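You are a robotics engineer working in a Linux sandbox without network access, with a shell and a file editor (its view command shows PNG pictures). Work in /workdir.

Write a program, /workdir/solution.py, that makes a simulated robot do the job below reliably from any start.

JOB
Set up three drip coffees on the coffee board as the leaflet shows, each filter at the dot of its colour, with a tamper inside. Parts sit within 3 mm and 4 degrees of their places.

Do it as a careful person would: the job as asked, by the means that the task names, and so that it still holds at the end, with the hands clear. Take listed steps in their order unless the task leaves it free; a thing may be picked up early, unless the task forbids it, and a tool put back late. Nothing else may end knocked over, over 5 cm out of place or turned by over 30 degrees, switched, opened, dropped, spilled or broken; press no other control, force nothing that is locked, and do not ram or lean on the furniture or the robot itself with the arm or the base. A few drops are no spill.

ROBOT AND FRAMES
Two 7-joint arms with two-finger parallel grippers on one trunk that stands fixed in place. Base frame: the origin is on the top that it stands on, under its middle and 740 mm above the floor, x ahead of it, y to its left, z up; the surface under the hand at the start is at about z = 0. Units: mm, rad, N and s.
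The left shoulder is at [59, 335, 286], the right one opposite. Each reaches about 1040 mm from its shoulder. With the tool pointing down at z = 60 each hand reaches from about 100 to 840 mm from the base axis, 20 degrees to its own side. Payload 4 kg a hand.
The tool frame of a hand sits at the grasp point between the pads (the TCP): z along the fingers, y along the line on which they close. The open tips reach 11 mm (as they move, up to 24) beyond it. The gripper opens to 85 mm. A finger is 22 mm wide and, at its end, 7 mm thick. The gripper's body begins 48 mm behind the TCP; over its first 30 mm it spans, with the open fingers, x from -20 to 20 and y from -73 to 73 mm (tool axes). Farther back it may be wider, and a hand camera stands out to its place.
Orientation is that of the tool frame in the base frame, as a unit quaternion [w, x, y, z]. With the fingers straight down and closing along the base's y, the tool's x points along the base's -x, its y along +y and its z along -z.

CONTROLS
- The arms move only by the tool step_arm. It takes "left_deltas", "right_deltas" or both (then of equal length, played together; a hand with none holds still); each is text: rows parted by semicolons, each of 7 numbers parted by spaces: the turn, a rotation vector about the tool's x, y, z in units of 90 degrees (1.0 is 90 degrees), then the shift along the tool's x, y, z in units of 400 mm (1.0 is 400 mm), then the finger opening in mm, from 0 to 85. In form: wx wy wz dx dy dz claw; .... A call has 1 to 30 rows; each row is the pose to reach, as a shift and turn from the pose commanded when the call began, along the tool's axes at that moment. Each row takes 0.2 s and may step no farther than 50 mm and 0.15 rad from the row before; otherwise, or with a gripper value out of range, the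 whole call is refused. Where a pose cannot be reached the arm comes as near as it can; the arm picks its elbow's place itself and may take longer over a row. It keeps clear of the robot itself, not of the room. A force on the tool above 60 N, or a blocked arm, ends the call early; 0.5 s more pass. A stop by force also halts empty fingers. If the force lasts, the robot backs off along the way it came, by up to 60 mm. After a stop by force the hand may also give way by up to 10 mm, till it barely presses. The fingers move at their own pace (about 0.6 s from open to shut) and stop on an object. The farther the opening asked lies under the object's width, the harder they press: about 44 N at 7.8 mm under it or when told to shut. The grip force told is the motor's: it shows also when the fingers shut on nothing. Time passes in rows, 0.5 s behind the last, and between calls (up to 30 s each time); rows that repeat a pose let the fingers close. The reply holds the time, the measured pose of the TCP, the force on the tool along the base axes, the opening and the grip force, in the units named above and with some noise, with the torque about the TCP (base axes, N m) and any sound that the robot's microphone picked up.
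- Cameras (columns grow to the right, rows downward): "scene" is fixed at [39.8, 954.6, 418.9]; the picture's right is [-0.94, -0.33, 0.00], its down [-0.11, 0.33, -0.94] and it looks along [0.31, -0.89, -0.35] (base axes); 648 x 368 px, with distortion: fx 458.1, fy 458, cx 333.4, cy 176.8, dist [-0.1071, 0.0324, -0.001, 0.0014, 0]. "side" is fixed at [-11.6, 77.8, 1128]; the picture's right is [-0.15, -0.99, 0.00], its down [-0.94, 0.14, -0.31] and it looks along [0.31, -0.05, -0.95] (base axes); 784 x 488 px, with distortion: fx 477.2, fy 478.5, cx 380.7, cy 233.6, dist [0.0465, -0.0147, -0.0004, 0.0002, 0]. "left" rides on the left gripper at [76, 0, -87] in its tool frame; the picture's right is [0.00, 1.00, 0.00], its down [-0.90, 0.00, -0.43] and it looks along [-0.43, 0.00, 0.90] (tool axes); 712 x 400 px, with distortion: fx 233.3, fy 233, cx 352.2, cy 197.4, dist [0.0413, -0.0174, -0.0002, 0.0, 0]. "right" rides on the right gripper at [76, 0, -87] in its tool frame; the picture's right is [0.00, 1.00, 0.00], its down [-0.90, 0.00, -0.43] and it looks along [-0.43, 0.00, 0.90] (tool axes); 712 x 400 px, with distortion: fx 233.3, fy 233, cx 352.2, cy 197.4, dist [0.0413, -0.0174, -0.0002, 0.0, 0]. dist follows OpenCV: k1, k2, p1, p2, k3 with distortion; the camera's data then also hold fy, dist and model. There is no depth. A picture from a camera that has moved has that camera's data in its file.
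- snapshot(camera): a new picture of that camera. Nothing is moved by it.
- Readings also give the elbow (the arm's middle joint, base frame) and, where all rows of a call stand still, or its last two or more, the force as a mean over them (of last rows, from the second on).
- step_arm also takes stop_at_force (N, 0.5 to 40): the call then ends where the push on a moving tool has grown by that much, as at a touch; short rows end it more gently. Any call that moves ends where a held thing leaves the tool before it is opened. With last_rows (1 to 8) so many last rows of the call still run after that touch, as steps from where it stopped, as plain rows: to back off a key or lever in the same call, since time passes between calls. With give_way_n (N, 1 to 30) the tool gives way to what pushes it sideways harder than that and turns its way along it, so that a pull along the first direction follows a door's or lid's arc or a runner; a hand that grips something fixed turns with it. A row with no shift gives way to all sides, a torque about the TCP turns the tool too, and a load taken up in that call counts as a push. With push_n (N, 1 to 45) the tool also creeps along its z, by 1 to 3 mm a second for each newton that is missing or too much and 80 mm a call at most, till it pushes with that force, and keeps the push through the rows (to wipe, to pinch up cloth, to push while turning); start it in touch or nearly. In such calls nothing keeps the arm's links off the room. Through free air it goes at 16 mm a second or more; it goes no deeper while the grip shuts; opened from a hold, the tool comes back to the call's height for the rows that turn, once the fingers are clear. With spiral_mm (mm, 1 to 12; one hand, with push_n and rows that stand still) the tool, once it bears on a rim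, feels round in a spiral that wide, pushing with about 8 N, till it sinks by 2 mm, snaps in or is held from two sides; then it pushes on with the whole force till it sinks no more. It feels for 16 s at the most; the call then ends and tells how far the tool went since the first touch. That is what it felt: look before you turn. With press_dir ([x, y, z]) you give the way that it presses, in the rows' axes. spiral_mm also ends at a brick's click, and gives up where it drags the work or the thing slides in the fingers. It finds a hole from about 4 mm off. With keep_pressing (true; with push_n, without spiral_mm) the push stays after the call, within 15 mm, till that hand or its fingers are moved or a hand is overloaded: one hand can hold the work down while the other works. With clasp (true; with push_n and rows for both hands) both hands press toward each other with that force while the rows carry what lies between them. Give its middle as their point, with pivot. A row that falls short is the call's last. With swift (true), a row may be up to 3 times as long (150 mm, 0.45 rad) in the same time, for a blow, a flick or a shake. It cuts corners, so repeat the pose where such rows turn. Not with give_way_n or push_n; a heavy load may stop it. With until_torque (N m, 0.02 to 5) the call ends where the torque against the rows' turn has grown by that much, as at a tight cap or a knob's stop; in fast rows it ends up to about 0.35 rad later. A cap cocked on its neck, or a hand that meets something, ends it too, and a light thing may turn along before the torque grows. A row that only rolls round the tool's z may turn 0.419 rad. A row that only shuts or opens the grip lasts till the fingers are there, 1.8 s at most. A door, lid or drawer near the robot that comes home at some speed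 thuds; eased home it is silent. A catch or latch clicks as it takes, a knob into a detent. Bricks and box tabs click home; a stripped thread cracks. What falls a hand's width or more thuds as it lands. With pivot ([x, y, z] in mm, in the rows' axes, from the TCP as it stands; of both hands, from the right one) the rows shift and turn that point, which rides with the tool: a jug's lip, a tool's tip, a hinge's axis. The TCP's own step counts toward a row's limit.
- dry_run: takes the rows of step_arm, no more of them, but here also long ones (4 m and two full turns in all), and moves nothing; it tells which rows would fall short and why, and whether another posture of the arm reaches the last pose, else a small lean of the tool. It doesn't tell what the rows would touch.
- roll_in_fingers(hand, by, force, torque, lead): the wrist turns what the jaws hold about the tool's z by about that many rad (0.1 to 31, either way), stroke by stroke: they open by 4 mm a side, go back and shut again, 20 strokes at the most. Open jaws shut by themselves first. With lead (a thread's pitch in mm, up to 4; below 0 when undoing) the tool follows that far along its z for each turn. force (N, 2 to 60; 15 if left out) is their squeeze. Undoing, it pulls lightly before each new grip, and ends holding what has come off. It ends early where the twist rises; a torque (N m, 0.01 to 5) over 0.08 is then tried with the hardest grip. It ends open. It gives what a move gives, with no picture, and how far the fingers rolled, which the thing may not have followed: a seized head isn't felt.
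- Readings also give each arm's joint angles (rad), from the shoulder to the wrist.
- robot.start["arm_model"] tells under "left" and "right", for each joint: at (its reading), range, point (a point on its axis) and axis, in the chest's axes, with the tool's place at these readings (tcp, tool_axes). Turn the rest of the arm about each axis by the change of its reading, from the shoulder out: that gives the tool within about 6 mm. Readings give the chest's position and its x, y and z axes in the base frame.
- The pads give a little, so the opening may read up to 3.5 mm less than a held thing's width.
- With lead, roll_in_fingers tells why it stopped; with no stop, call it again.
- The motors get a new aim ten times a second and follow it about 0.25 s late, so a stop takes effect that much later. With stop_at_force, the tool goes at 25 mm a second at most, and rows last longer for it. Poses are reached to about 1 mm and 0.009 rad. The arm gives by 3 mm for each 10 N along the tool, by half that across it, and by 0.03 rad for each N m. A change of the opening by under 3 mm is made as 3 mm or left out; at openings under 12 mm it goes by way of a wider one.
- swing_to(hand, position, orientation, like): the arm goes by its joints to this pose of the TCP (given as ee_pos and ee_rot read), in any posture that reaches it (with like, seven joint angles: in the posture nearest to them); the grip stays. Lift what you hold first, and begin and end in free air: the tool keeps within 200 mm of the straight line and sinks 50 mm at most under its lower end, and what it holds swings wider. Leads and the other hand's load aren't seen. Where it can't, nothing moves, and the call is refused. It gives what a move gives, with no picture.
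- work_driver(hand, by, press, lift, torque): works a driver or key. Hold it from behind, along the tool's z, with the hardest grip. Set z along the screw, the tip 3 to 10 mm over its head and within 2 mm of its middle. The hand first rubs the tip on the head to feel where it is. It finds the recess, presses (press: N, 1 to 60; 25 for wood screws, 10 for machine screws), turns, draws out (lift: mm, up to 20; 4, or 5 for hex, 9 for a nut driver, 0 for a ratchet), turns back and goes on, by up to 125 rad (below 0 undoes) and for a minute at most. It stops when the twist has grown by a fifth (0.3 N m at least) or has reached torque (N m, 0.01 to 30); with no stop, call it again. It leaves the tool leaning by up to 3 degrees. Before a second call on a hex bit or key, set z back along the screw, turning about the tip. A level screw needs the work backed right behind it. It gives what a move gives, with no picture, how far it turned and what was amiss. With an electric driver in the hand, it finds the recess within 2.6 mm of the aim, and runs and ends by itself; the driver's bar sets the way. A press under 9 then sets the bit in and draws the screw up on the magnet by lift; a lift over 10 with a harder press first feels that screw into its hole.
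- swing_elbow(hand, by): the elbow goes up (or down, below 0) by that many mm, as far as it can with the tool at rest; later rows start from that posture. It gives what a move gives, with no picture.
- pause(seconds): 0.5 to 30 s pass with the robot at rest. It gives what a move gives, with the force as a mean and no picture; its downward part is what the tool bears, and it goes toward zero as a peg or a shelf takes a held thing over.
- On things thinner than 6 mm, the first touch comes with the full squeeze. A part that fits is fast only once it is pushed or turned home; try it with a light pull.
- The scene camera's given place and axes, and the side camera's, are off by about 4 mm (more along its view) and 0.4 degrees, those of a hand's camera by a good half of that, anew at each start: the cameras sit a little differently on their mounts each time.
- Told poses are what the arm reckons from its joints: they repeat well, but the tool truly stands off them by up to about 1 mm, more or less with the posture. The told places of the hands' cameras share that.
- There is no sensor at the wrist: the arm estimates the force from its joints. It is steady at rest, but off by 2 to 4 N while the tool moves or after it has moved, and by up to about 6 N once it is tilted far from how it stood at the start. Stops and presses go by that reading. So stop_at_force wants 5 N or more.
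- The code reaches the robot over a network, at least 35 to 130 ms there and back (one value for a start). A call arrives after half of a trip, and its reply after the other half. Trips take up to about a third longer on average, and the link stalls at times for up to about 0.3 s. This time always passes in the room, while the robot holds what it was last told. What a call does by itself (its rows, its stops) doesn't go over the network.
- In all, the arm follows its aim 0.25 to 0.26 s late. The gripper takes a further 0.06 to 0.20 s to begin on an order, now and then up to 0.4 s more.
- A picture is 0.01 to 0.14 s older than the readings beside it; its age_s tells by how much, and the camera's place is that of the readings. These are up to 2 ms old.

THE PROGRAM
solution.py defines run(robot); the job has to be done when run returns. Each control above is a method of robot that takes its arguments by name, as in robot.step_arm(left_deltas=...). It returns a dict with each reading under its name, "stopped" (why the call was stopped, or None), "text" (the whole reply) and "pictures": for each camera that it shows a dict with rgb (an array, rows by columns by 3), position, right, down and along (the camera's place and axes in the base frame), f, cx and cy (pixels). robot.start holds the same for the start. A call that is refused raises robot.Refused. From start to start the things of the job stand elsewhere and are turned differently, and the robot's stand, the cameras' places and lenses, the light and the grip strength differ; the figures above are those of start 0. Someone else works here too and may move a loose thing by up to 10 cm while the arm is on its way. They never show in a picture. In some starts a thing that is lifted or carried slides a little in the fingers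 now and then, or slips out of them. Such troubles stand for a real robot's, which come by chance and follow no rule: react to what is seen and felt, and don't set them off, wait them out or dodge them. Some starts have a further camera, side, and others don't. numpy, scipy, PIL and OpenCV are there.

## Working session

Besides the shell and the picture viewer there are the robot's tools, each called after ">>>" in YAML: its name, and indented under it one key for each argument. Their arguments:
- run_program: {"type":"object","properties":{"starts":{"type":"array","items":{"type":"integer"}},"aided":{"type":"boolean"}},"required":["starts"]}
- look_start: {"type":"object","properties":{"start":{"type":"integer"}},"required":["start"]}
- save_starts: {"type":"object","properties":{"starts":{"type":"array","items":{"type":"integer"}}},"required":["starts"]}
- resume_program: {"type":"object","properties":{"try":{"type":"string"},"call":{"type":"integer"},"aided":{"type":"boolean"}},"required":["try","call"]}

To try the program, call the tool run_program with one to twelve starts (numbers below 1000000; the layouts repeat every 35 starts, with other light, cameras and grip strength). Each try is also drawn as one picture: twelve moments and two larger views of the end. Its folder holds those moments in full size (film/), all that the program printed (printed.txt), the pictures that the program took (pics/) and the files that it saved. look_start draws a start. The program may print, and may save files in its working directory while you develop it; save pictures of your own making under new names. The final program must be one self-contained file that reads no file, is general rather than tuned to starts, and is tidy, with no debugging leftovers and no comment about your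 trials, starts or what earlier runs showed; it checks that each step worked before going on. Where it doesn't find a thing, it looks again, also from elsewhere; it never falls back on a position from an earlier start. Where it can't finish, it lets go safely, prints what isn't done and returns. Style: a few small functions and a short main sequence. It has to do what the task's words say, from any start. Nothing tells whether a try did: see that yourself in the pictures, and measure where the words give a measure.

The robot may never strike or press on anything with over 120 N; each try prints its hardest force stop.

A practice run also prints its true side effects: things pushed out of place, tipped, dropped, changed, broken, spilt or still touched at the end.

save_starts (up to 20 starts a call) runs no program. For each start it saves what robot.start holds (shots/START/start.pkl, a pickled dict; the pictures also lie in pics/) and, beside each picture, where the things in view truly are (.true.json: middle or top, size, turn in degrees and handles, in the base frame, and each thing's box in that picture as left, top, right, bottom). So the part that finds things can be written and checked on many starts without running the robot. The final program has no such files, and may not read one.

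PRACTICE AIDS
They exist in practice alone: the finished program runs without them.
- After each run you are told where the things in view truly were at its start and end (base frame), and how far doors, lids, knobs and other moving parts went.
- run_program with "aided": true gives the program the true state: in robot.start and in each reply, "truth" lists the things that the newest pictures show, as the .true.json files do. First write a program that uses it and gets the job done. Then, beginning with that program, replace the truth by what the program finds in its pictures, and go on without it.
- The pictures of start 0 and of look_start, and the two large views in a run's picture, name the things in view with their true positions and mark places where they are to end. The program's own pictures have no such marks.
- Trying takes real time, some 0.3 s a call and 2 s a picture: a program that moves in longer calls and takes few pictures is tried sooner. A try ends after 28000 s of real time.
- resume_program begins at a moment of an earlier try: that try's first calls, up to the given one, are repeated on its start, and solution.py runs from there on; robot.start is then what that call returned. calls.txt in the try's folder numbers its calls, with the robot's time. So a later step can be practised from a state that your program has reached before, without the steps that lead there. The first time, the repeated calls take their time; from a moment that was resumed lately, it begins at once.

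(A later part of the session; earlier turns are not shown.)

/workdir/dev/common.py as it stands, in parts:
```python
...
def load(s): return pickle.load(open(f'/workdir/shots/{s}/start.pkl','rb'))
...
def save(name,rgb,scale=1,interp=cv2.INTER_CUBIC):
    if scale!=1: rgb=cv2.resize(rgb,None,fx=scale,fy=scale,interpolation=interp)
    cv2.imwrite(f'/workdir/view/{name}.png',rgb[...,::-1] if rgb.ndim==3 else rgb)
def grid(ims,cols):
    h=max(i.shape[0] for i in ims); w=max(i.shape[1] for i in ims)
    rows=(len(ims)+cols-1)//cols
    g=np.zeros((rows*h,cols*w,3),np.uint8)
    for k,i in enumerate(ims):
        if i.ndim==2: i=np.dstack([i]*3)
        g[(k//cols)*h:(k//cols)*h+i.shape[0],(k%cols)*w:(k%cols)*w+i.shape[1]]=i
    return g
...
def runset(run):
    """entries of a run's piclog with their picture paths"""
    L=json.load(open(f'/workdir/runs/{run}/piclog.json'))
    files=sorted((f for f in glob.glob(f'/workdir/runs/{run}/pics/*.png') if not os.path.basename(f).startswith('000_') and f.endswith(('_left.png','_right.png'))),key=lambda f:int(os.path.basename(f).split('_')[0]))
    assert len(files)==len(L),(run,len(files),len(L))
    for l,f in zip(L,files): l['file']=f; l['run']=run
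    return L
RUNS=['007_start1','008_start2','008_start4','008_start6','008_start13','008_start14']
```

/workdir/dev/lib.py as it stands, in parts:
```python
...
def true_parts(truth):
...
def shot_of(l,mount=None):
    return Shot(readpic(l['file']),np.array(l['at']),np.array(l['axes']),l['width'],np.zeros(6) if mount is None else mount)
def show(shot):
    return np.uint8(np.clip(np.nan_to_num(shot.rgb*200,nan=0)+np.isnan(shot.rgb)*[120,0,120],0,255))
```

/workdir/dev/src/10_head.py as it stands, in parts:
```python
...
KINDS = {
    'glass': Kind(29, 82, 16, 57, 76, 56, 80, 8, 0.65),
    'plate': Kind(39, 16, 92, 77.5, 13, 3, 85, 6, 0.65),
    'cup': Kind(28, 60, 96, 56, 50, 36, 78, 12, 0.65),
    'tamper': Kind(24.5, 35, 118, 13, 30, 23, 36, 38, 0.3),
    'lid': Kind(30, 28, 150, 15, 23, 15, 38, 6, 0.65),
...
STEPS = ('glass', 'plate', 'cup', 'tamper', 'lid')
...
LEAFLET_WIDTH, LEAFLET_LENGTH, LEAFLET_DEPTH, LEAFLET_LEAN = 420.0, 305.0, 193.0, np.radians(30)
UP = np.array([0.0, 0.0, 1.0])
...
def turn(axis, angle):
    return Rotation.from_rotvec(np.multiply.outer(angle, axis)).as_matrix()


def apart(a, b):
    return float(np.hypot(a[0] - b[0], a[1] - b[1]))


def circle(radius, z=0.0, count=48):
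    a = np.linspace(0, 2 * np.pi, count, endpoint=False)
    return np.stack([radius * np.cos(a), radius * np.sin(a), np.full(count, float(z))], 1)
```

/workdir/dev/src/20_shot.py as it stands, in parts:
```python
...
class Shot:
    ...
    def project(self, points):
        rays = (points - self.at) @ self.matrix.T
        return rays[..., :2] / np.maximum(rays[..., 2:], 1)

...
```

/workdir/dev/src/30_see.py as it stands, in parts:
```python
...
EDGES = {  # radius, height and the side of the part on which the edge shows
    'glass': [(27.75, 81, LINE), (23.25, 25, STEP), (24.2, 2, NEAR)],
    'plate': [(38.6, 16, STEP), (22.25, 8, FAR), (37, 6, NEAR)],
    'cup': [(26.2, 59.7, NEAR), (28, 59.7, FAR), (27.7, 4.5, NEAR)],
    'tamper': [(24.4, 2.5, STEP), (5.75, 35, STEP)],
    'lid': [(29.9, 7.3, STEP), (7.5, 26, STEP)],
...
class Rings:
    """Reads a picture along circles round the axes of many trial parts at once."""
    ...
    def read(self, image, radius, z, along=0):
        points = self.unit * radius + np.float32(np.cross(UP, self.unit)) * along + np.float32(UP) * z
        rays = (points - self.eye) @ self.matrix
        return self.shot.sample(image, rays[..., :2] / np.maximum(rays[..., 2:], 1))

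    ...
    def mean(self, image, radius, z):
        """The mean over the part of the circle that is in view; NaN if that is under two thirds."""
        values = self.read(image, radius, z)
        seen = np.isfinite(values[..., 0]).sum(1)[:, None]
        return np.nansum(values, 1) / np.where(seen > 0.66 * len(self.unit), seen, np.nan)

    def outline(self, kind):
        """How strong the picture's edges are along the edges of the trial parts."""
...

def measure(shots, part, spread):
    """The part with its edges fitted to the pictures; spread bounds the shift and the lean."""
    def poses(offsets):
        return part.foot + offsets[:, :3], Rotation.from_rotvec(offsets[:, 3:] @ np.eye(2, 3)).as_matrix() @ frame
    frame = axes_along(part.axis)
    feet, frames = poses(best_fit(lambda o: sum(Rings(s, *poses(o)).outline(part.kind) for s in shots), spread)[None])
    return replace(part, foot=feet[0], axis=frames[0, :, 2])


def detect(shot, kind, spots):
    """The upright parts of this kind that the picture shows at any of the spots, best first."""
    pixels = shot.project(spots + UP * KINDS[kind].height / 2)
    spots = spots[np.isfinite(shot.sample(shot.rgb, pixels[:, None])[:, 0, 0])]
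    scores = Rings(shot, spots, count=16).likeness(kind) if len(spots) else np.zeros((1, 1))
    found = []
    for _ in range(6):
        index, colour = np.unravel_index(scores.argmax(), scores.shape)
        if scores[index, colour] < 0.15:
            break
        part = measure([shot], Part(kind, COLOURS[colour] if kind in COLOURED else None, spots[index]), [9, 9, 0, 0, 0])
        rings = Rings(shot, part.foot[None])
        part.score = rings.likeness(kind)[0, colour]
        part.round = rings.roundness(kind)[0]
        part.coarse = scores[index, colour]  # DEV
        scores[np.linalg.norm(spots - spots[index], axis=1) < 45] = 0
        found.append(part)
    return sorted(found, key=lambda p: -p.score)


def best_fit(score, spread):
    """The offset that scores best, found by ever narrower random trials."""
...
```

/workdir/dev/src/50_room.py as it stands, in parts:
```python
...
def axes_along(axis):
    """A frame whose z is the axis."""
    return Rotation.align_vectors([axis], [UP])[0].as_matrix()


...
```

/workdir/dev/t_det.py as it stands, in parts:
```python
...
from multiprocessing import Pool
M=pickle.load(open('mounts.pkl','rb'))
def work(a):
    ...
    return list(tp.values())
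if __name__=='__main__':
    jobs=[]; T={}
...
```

```bash
cd /workdir/dev; cat > t_meas.py <<'EOF'
from lib import *
import warnings; warnings.simplefilter('ignore')
from multiprocessing import Pool
np.set_printoptions(suppress=True,precision=2,linewidth=200)
M=pickle.load(open('mounts.pkl','rb'))
def work(l):
    cv2.setNumThreads(1)
    s=shot_of(l,M[l['run'],l['hand']]); kind=l['info']['kind']; at=np.array(l['at']); ax=np.array(l['axes']); out=[]
    tp=true_parts(l['truth']); ps=[p for p in tp if p.kind==kind and p.colour==l['info']['colour']]
    if not ps: return out
    p=min(ps,key=lambda p:np.linalg.norm(p.foot+UP*KINDS[kind].grip-at))
    yaw=np.arctan2(-ax[0,1],ax[1,1]); Rz=turn(UP,yaw); rng=np.random.default_rng(1)
    def rec(tag,p,q):
        lean=np.degrees(q.axis@Rz)[:2]
        out.append((tag,p.kind,l['file'],np.r_[(q.foot-p.foot)@Rz,lean],p.tilt))
    if l['tag'] in('far','near'):
        rec(l['tag'],p,measure([s],replace(p,foot=p.foot+[2,-2,0]),[5,5,0,0,0]))
    if l['tag'] in('view','hover'):
        rec('held '+l['tag'],p,measure([s],replace(p,foot=p.foot+[1,0,2]),[6,2,9,0,0.12],Rz))
    if l['tag']=='view' and kind!='glass':
        k=STEPS[STEPS.index(kind)-1]; k='cup' if k=='tamper' else k
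        q=min((q for q in tp if q.kind==k),key=lambda q:apart(q.foot,l['info']['foot']))
        if apart(q.foot,l['info']['foot'])<5: rec('below '+kind,q,measure([s],replace(q,foot=q.foot+[1,1,1]),[5,5,7,0,0]))
    if l['tag']=='check': rec('check',p,measure([s],replace(p,foot=p.foot+[1,1,1]),[5,5,7,0.1,0.1]))
    return out
if __name__=='__main__':
    R=[o for oo in Pool(2).map(work,[l for r in RUNS for l in runset(r) if l['tag'] in('far','near','view','hover','check')]) for o in oo]
    pickle.dump(R,open('meas.pkl','wb'))
    for key in sorted({r[:2] for r in R}):
        E=np.array([r[3] for r in R if r[:2]==key]); med=np.median(E,0)
        print(f'{key[0]:12} {key[1]:7}',len(E),'med',med,'sd',1.48*np.median(abs(E-med),0),'max',abs(E-med).max(0))
EOF
python3 - <<'EOF'
s=open('src/30_see.py').read()
a=s.index("def measure("); b=s.index("def detect(")
s=s[:a]+'''def measure(shots, part, spread, along=np.eye(3)):
    """The part with its edges fitted to the pictures.

    spread bounds the shift along three axes and the lean about the first two of them."""
    def poses(offsets):
        lean = Rotation.from_rotvec(offsets[:, 3:] @ along.T[:2]).as_matrix()
        return part.foot + middle - lean @ middle + offsets[:, :3] @ along.T, lean @ axes_along(part.axis)
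    middle = part.axis * EDGES[part.kind][0][1]
    feet, frames = poses(best_fit(lambda o: sum(Rings(s, *poses(o)).outline(part.kind) for s in shots), spread)[None])
    return replace(part, foot=feet[0], axis=frames[0, :, 2])


'''+s[b:]
open('src/30_see.py','w').write(s)
EOF
export OMP_NUM_THREADS=1 OPENBLAS_NUM_THREADS=1; time python3 t_meas.py
```

```text
below cup    plate   12 med [-0.19  0.26 -2.58  0.    0.  ] sd [0.43 0.42 1.77 0.   0.  ] max [1.28 0.97 5.9  0.   0.  ]
below lid    cup     12 med [-0.2   0.33  3.6   0.    0.  ] sd [1.04 0.76 8.98 0.   0.  ] max [ 1.99  1.57 16.4   0.    0.  ]
below plate  glass   16 med [ 0.49 -0.32  1.66  0.    0.  ] sd [0.76 0.78 0.58 0.   0.  ] max [1.98 3.44 5.47 0.   0.  ]
below tamper cup     12 med [ 1.33  0.16 -4.79  0.    0.  ] sd [1.32 0.5  4.96 0.   0.  ] max [2.1  1.15 9.4  0.   0.  ]
check        cup     13 med [ 0.97  0.4  -2.46 -0.03 -0.23] sd [1.88 1.   2.17 0.85 1.05] max [8.12 7.95 3.98 6.13 5.41]
check        glass   17 med [ 0.38 -0.34 -0.07 -0.06 -0.03] sd [0.78 0.54 0.46 0.13 0.31] max [ 4.62 10.84  7.06  1.22  3.11]
check        lid     15 med [-0.21  0.03 -0.53  0.14 -0.13] sd [0.6  1.08 0.56 0.59 0.51] max [ 4.16  6.8  13.07 10.77  3.61]
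check        plate   16 med [ 0.57 -0.05 -1.26 -0.04 -0.23] sd [1.08 0.67 0.76 0.57 0.81] max [1.86 1.26 1.34 1.6  2.74]
check        tamper  16 med [-4.15  0.21  7.78 -1.67  0.15] sd [3.24 1.1  5.41 1.41 1.68] max [7.78 1.57 6.56 8.47 3.22]
far          cup     14 med [-0.03  0.49  0.    0.    0.  ] sd [0.63 0.64 0.   0.   0.  ] max [1.95 2.12 0.   0.   0.  ]
far          glass   21 med [-0.41 -0.23  0.    0.    0.  ] sd [0.55 0.75 0.   0.   0.  ] max [1.69 1.37 0.   0.   0.  ]
far          lid     16 med [-0.61  0.27  0.    0.    0.  ] sd [0.45 0.82 0.   0.   0.  ] max [2.03 1.45 0.   0.   0.  ]
far          plate   18 med [-0.4 -0.4  0.   0.   0. ] sd [0.79 0.68 0.   0.   0.  ] max [1.55 2.03 0.   0.   0.  ]
far          tamper  20 med [-0.68 -0.01  0.    0.    0.  ] sd [0.59 0.78 0.   0.   0.  ] max [1.67 1.39 0.   0.   0.  ]
held hover   cup     13 med [-0.39  0.52 -0.13  0.56  0.  ] sd [0.39 0.28 0.4  0.51 0.  ] max [2.6  1.78 1.46 2.82 0.  ]
held hover   glass   17 med [ 0.03 -0.3  -0.31  0.1   0.  ] sd [0.6  0.66 0.75 0.14 0.  ] max [4.72 0.88 5.09 3.7  0.  ]
held hover   lid     15 med [ 0.17  0.34 -0.08 -0.55  0.  ] sd [0.75 1.26 0.44 0.23 0.  ] max [1.78 1.66 1.19 0.97 0.  ]
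held hover   plate   16 med [ 1.05 -0.35 -1.21 -0.78 -0.  ] sd [1.55 0.5  0.76 1.24 0.  ] max [14.62  1.1  10.19 11.44  0.  ]
held hover   tamper  16 med [-1.2   0.24 -2.17  3.38 -0.  ] sd [0.77 0.82 2.76 3.15 0.  ] max [2.52 1.43 3.92 5.59 0.  ]
held view    cup     13 med [ 0.37  0.52 -0.6   0.17  0.  ] sd [0.88 0.53 0.47 0.55 0.  ] max [2.03 1.7  1.51 1.56 0.  ]
held view    glass   17 med [ 0.02 -0.51  0.01  0.05 -0.  ] sd [0.77 0.56 0.75 0.25 0.  ] max [ 7.35  1.32  2.   10.02  0.  ]
held view    lid     15 med [ 0.28  0.52 -0.11 -0.77 -0.  ] sd [0.64 0.76 0.53 0.18 0.  ] max [2.48 1.76 1.04 0.51 0.  ]
held view    plate   17 med [ 1.51 -0.39 -0.97 -1.02 -0.  ] sd [1.23 0.63 0.74 0.68 0.  ] max [2.26 1.69 2.13 2.37 0.  ]
held view    tamper  16 med [-0.76  0.39 -0.09  1.71 -0.  ] sd [0.85 0.6  0.81 1.54 0.  ] max [3.93 1.62 4.16 6.18 0.  ]
near         cup     14 med [-0.26  0.84  0.    0.    0.  ] sd [0.46 0.24 0.   0.   0.  ] max [2.05 1.43 0.   0.   0.  ]
near         glass   19 med [-0.49 -0.33  0.    0.    0.  ] sd [0.48 0.78 0.   0.   0.  ] max [2.25 2.08 0.   0.   0.  ]
near         lid     16 med [-0.27  0.5   0.    0.    0.  ] sd [0.61 0.79 0.   0.   0.  ] max [1.59 1.98 0.   0.   0.  ]
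near         plate   18 med [-0.31 -0.28  0.    0.    0.  ] sd [0.67 0.41 0.   0.   0.  ] max [1.85 1.99 0.   0.   0.  ]
near         tamper  19 med [0.08 0.28 0.   0.   0.  ] sd [0.34 0.8  0.   0.   0.  ] max [1.86 1.39 0.   0.   0.  ]
real	0m34.975s
user	1m4.031s
sys	0m2.730s
```

```bash
cd /workdir; for r in runs/007_start1 runs/008_*; do echo $r; grep -n "SLID\|TROUBLE\|lies\|moved" $r/printed.txt | cut -c1-150 | head -14; done; cd dev; python3 - <<'EOF'
from lib import *
np.set_printoptions(suppress=True,precision=1,linewidth=200)
for r in RUNS:
    out=[]
    for l in runset(r):
        if l['tag'] in('view','hover'):
            at=np.array(l['at']);ax=np.array(l['axes']); kind=l['info']['kind']
            ps=[p for p in true_parts(l['truth']) if p.kind==kind]
            p=min(ps,key=lambda p:np.linalg.norm(p.foot+UP*KINDS[kind].grip-at))
            if p.tilt>0: out.append((kind,l['tag'],p.tilt))
    print(r,out)
EOF
```

```text
runs/007_start1
6:moved 91.08 [460.5 402.5 142.5]
10:  t109.2 move left [344.1 307.9  75.7] yaw 0.45 tilt -0.01 err [ 0.1  0.2 15.9] w 56.8 F [-2.7, -0.9, 2.1] q [ 0.017  0.346 -0.072  2.332  0.061  0
16:  t129.4 move left [343.1 199.6  78.4] yaw 0.88 tilt -0.42 err [ 0.6 -0.4 15.8] w 57.1 F [-1.0, -1.3, 2.7] q [1.075 0.45  0.311 2.3   0.586 0.527 0
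22:  t148.4 move left [343.8  92.5  76. ] yaw 1.13 tilt -0.01 err [ 0.9  0.3 15.8] w 56.8 F [-1.6, 0.6, 2.5] q [ 0.672  0.476 -0.035  2.059  0.045  0.
28:  t165.0 move left [343.5 307.6  93.4] yaw 1.23 tilt -0.00 err [ 0.5  0.3 15.6] w 77.5 F [0.3, -1.0, 0.7] q [ 0.061  0.297 -0.016  2.306  0.01   0.
34:  t181.9 move left [344.3 201.6  94.8] yaw 1.66 tilt 0.21 err [-0.1  0.1 16. ] w 77.2 F [-1.6, 0.3, 3.0] q [ 0.124  0.316 -0.119  2.309 -0.365  0.4
40:  t202.9 move left [344.6  92.9  93.5] yaw -1.74 tilt -0.00 err [-0.2 -0.5 15.7] w 75.9 F [-2.2, -0.7, 3.2] q [ 1.03   0.456  0.454  2.061 -0.312  
47:  t235.3 move right [345.  307.1 136.2] yaw -0.94 tilt 0.21 err [ 0.4  0.4 18. ] w 56.1 F [-0.5, 0.4, -0.1] q [ 1.072  1.014  0.028  0.719 -0.223  
53:  t254.6 move right [344.3 200.1 134.2] yaw 0.82 tilt -0.00 err [ 0.4  0.5 17.7] w 56.1 F [0.2, 0.0, 1.0] q [ 0.962  0.838 -0.251  1.107  0.199  1.
59:  t276.9 move right [345.1  90.6 136.1] yaw -1.12 tilt 0.21 err [-0.2  0.1 17.7] w 55.4 F [-0.3, 0.9, 0.7] q [ 0.67   0.586 -0.288  1.628 -0.04   0
66:  t299.2 move right [346.3 304.6 146.9] yaw -0.94 tilt 0.21 err [ 0.2  0.4 19.9] w 12.9 F [-0.6, -1.1, -0.7] q [ 1.096  1.007  0.115  0.695 -0.297 
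72:  t323.1 move right [344.4 199.7 146.1] yaw 0.56 tilt -0.00 err [ 0.4  0.6 20.2] w 12.9 F [-1.0, 1.3, 1.0] q [ 1.009  0.815 -0.15   1.087  0.119  1
78:  t347.2 move right [347.7  93.1 147. ] yaw 0.45 tilt 0.21 err [-0.3  0.1 19.8] w 12.9 F [0.3, 0.2, 0.8] q [ 0.684  0.785 -0.461  1.248  0.209  1.3
86:  t381.2 move left [344.2 308.3 170. ] yaw 0.45 tilt -0.00 err [ 0.2  0.3 18.7] w 14.9 F [-1.0, 0.6, 3.3] q [ 0.318  0.103  0.276  2.185 -0.042  0.
runs/008_start13
3:moved 62.64 [340.1 384.8 113.9]
5:moved 30.08 [401.5 367.3 142.2]
22:TROUBLE travel [377.7  33.2 193. ] 57.3
24:lies [377.  34.   0.] 0
27:TROUBLE travel [377.3  35.  172.7] 80.0
28:lies [377.  34.   0.] 0
31:TROUBLE travel [377.5  35.5 167.1] 80.0
32:lies [377.  34.   0.] 0
35:TROUBLE travel [378.1  35.  166.7] 80.0
36:lies [377.  34.   0.] 0
53:TROUBLE travel [376.6  61.8 144.9] 77.4
54:lies [376.  62.  82.] 0
57:TROUBLE travel [378.1  60.2 247.7] 78.4
58:lies [427. -49.   0.] 0
runs/008_start14
14:SLID [ 64.48 108.48 101.19] 0
15:SLID [-10.22 106.28  17.33] 0
41:SLID [-0.81 -1.96 -0.18] 1
43:TROUBLE hover [406.7 137.5 146.3] 77.2
45:lies [418. 139.  13.] 32
48:TROUBLE travel [413.6  44.1 200.2] 78.4
49:lies [399. -52.   0.] 0
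52:TROUBLE travel [413.5  35.4 240.7] 78.4
53:lies [399. -52.   0.] 0
56:TROUBLE travel [413.3  32.2 245.9] 78.4
57:lies [399. -52.   0.] 0
60:TROUBLE travel [414.4  33.5 249.7] 78.4
61:lies [399. -52.   0.] 0
64:TROUBLE travel [407.1  29.3 247.7] 78.4
runs/008_start2
40:moved 54.49 [ 314.9 -412.9   92.3]
71:SLID [-0.   -1.87 -0.2 ] 0
runs/008_start4
77:TROUBLE travel [104.3 -82.7 197.4] 38.0
78:lies [108. -83.   0.] 0
95:TROUBLE travel [ 350.  -470.5  236.4] 6.0
96:lies [ 313. -467.    0.] 0
runs/008_start6
17:SLID [ 0.85 -0.66  0.63] 2
18:SLID [0.02 0.86 0.23] 2
56:moved 62.51 [ 275.  -274.1   73.1]
58:moved 13.15 [ 295.4 -209.1  199.8]
67:SLID [0.4  0.02 4.93] 0
75:TROUBLE travel [ 263.7 -296.3  223. ] 2.0
76:lies [ 259. -306.    0.] 0
81:TROUBLE travel [ 379.  -210.7  223.2] 3.2
82:lies [ 356. -205.    0.] 0
98:SLID [-0.23 -0.78  4.9 ] 0
007_start1 [('glass', 'view', 1), ('glass', 'hover', 1), ('plate', 'view', 1), ('plate', 'hover', 1), ('plate', 'view', 1), ('plate', 'hover', 1), ('tamper', 'view', 1), ('tamper', 'hover', 1), ('lid', 'view', 1)]
008_start2 [('plate', 'view', 1), ('plate', 'hover', 1), ('plate', 'view', 1), ('plate', 'hover', 1), ('plate', 'view', 1), ('plate', 'hover', 1), ('tamper', 'view', 1), ('tamper', 'hover', 1), ('tamper', 'view', 1), ('tamper', 'hover', 1), ('lid', 'view', 1), ('lid', 'hover', 1), ('lid', 'view', 1), ('lid', 'hover', 1), ('lid', 'view', 1), ('lid', 'hover', 1)]
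008_start4 [('plate', 'view', 1), ('tamper', 'view', 1), ('tamper', 'hover', 1), ('tamper', 'view', 1), ('tamper', 'hover', 1), ('tamper', 'hover', 1), ('tamper', 'hover', 1)]
008_start6 [('glass', 'view', 1), ('glass', 'view', 2), ('glass', 'hover', 2), ('plate', 'view', 1), ('plate', 'hover', 1), ('cup', 'view', 1), ('cup', 'hover', 1), ('lid', 'view', 1), ('lid', 'hover', 1)]
008_start13 [('plate', 'view', 1), ('plate', 'hover', 1), ('plate', 'view', 1), ('lid', 'view', 1), ('lid', 'hover', 1)]
008_start14 [('plate', 'hover', 1), ('plate', 'hover', 1), ('plate', 'view', 1)]
```

```bash
cd /workdir; sed -n 2,46p runs/008_start14/printed.txt | cut -c1-230
```

```text
pick glass [218. 383.   0.] left [167.3    0.33  77.67   0.78   0.42] 1.65
gripped 57.2
put [344. 308.  16.] [285.9   -0.08  94.     0.52   0.42] 0.01
  touch t96.3 err [0.4 0.3 3. ]
seated at glass [0.41 0.36 0.  ]
RESULT glass [1. 0. 0.] 0
pick glass [166. 111.   0.] left [243.26  -1.12  75.71   0.52   0.  ] 0.62
  t102.3 move left [166.  111.  113.7] yaw -0.60 tilt 0.00 err [-0.4  0.9 30.4] w 80.3 F [2.1, -4.3, -0.3] q [ 3.053 -0.496  1.618  2.398  0.684  0.84   1.817] None ['left hand out of reach, approached as far as the arm can: row 1
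  t103.2 move left [166.  111.  106.7] yaw -0.60 tilt 0.00 err [-0.4  0.9 37.4] w 80.3 F [2.1, -4.4, 0.0] q [ 3.053 -0.496  1.618  2.398  0.684  0.84   1.817] None ['left hand out of reach, approached as far as the arm can: row 1 
  t103.9 move left [166.  111.   75.7] yaw -0.60 tilt 0.00 err [-0.1  0.2 67.4] w 80.3 F [2.0, -5.0, 0.4] q [ 3.061 -0.517  1.613  2.396  0.707  0.852  1.789] None ['left hand out of reach, approached as far as the arm can: row 1 
gripped 47.2
put [344. 200.  16.] [313.28  -0.43 159.5    0.52  -0.  ] 0.0
SLID [ 64.48 108.48 101.19] 0
SLID [-10.22 106.28  17.33] 0
  t111.9 move left [419.2  -8.3 289.2] yaw 0.09 tilt -0.00 err [ 0.8 39.8 -4.1] w 47.2 F [1.1, -1.8, 0.4] q [ 3.065 -0.824  1.616  1.459  0.824  1.611  1.669] None ['left hand out of reach, approached as far as the arm can: row 2 
  t112.9 move left [419.2  -8.3 275.2] yaw 0.09 tilt -0.00 err [ 1.6 39.7 10.4] w 47.2 F [0.0, -2.0, -0.5] q [ 3.061 -0.81   1.634  1.459  0.81   1.593  1.677] None ['left hand out of reach, approached as far as the arm can: row 1
seated at glass [ 1.04 37.22  5.64]
  t115.0 move left [421.3  31.6 340.7] yaw 0.10 tilt -0.00 err [ -1.    1.2 -50.7] w 67.2 F [1.4, -2.3, -0.8] q [ 3.056 -0.803  1.63   1.454  0.805  1.6    1.682] None ['left hand out of reach, approached as far as the arm can: ro
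RESULT glass [  1. 108.   0.] 0
pick glass [399. 529.   0.] left [393.23   0.53  75.71   0.52   0.  ] 0.96
gripped 57.2
put [344.  92.  16.] [370.72  -0.7   92.2    1.57  -0.01] 0.17
  touch t132.9 err [0.1 0.6 2.6]
seated at glass [ 0.1   0.74 -0.4 ]
RESULT glass [ 1. -1.  0.] 0
pick red plate [458. 429.   0.] left [410.25   0.24  16.9    0.52   0.  ] 0.94
gripped 75.1
put [344. 308.  92.] [285.07  -0.08 108.6    0.79  -0.01] 0.06
  touch t149.7 err [ 0.1 -0.2  2.6]
seated at red plate [ 0.06 -0.17 -0.4 ]
RESULT red plate [ 0. -1.  0.] 0
pick blue plate [462. 304.   0.] left [402.93  -0.06  16.9    0.79   0.  ] 1.57
gripped 77.6
put [344. 200.  92.] [312.23  -0.43 109.5    1.05   0.  ] 0.27
seated at blue plate [-0.78 -0.25 -3.4 ]
RESULT blue plate [  1.  -1. -74.] 0
pick gold plate [ 54. 482.   0.] left [154.67   1.6   19.36   2.63  -0.42] 2.16
gripped 77.6
put [344.  92.  92.] [370.32  -0.7  111.9    1.32  -0.42] 0.27
SLID [-0.81 -1.96 -0.18] 1
  t190.0 move left [340.3  91.2 125.4] yaw 0.61 tilt -0.42 err [66.4 46.3 20.9] w 77.2 F [-0.1, -2.6, -3.1] q [ 3.063 -1.047  1.571  2.093  1.33   1.677  0.552] None ['left hand out of reach, approached as far as the arm can: row 
TROUBLE hover [406.7 137.5 146.3] 77.2
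  t191.0 move left [406.7 137.5 146.3] yaw 0.62 tilt -0.42 err [0.  0.  0.1] w 85.2 F [0.1, -2.6, -3.0] q [ 3.063 -1.047  1.571  2.093  1.33   1.677  0.552] None ['heard: thud']
lies [418. 139.  13.] 32
pick red cup [399. -52.   0.] left [510.72  -0.84  55.93   0.52   0.  ] 1.05
```

```bash
cd /workdir/dev; cat >> src/30_see.py <<'EOF'


def print_points(a, b):
    """Points above all parts that two nearby pictures both show, by tracking corners."""
    grey = [np.uint8(np.nan_to_num(shot.rgb.mean(2) * 200).clip(0, 255)) for shot in (a, b)]
    mask = cv2.erode(np.uint8(np.isfinite(a.rgb[..., 0])), np.ones((21, 21)))
    here = cv2.goodFeaturesToTrack(grey[0], 600, 0.01, 5, mask=mask)
    there = cv2.calcOpticalFlowPyrLK(grey[0], grey[1], here, None, winSize=(15, 15), maxLevel=4)[0]
    back = cv2.calcOpticalFlowPyrLK(grey[1], grey[0], there, None, winSize=(15, 15), maxLevel=4)[0]
    cameras = [shot.matrix @ np.c_[np.eye(3), -shot.at] for shot in (a, b)]
    points = cv2.triangulatePoints(*cameras, here[:, 0].T, there[:, 0].T)
    points = (points[:3] / points[3]).T
    tracked = (np.linalg.norm(back - here, axis=2)[:, 0] < 0.5) & (np.linalg.norm(b.project(points) - there[:, 0], axis=1) < 0.7)
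    return points[tracked]
EOF
cat > t_leaf.py <<'EOF'
from lib import *
np.set_printoptions(suppress=True,precision=1,linewidth=200)
M=pickle.load(open('mounts.pkl','rb')); ims=[]
for r in RUNS:
    L=runset(r); a,b=[shot_of(l,M[r,'left']) for l in L if l['tag']=='leaflet']
    P=print_points(a,b); t=[t for l in L for t in l['truth'] if t['name']=='leaflet'][0]
    Rz=turn(UP,np.radians(t['yaw']+90)); front=np.array(t['centre'])*[1,1,0]-Rz[:,0]*96
    Q=(P-front)@Rz; d=Q[:,0]-Q[:,2]*np.tan(LEAFLET_LEAN); on=(abs(d)<12)&(Q[:,2]>15)
    print(r,t['centre'],t['yaw'],len(P),on.sum(),'d',np.percentile(d[on],[10,50,90]),'y',np.sort(Q[on,1])[[0,2,-3,-1]],'z',Q[on,2].max().round(), 'other high',((~on)&(Q[:,2]>105)).sum())
    im=show(a)
    for p,o in zip(a.project(P),on): cv2.circle(im,tuple(map(int,p)),2,(0,255,0) if o else (255,0,0),-1)
    ims.append(im)
save('a',grid(ims,2))
EOF
python3 t_leaf.py
```

```text
007_start1 [650.0, 228.0, 133.0] -92.0 243 149 d [-6.5 -3.4  0.2] y [-200.4 -197.7  381.   404.3] z 255.0 other high 2
008_start2 [653.0, -25.0, 133.0] -88.0 243 150 d [-3.6 -1.2  1.9] y [-316.9 -214.   196.9  394.1] z 254.0 other high 8
008_start4 [592.0, -77.0, 133.0] -89.0 237 138 d [-5.  -3.   0.2] y [-201.5 -195.3  195.5  211.2] z 255.0 other high 0
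008_start6 [626.0, 112.0, 133.0] -84.0 237 155 d [-5.7 -3.4 -1.4] y [-209.6 -194.9  302.6  353.1] z 256.0 other high 4
008_start13 [584.0, 159.0, 133.0] -88.0 247 148 d [-2.8 -0.1  2.8] y [-196.4 -195.7  199.7  215.3] z 255.0 other high 3
008_start14 [649.0, 226.0, 133.0] -89.0 233 143 d [-6.  -2.9  1.2] y [-211.8 -195.6  199.5  214.6] z 254.0 other high 5
```

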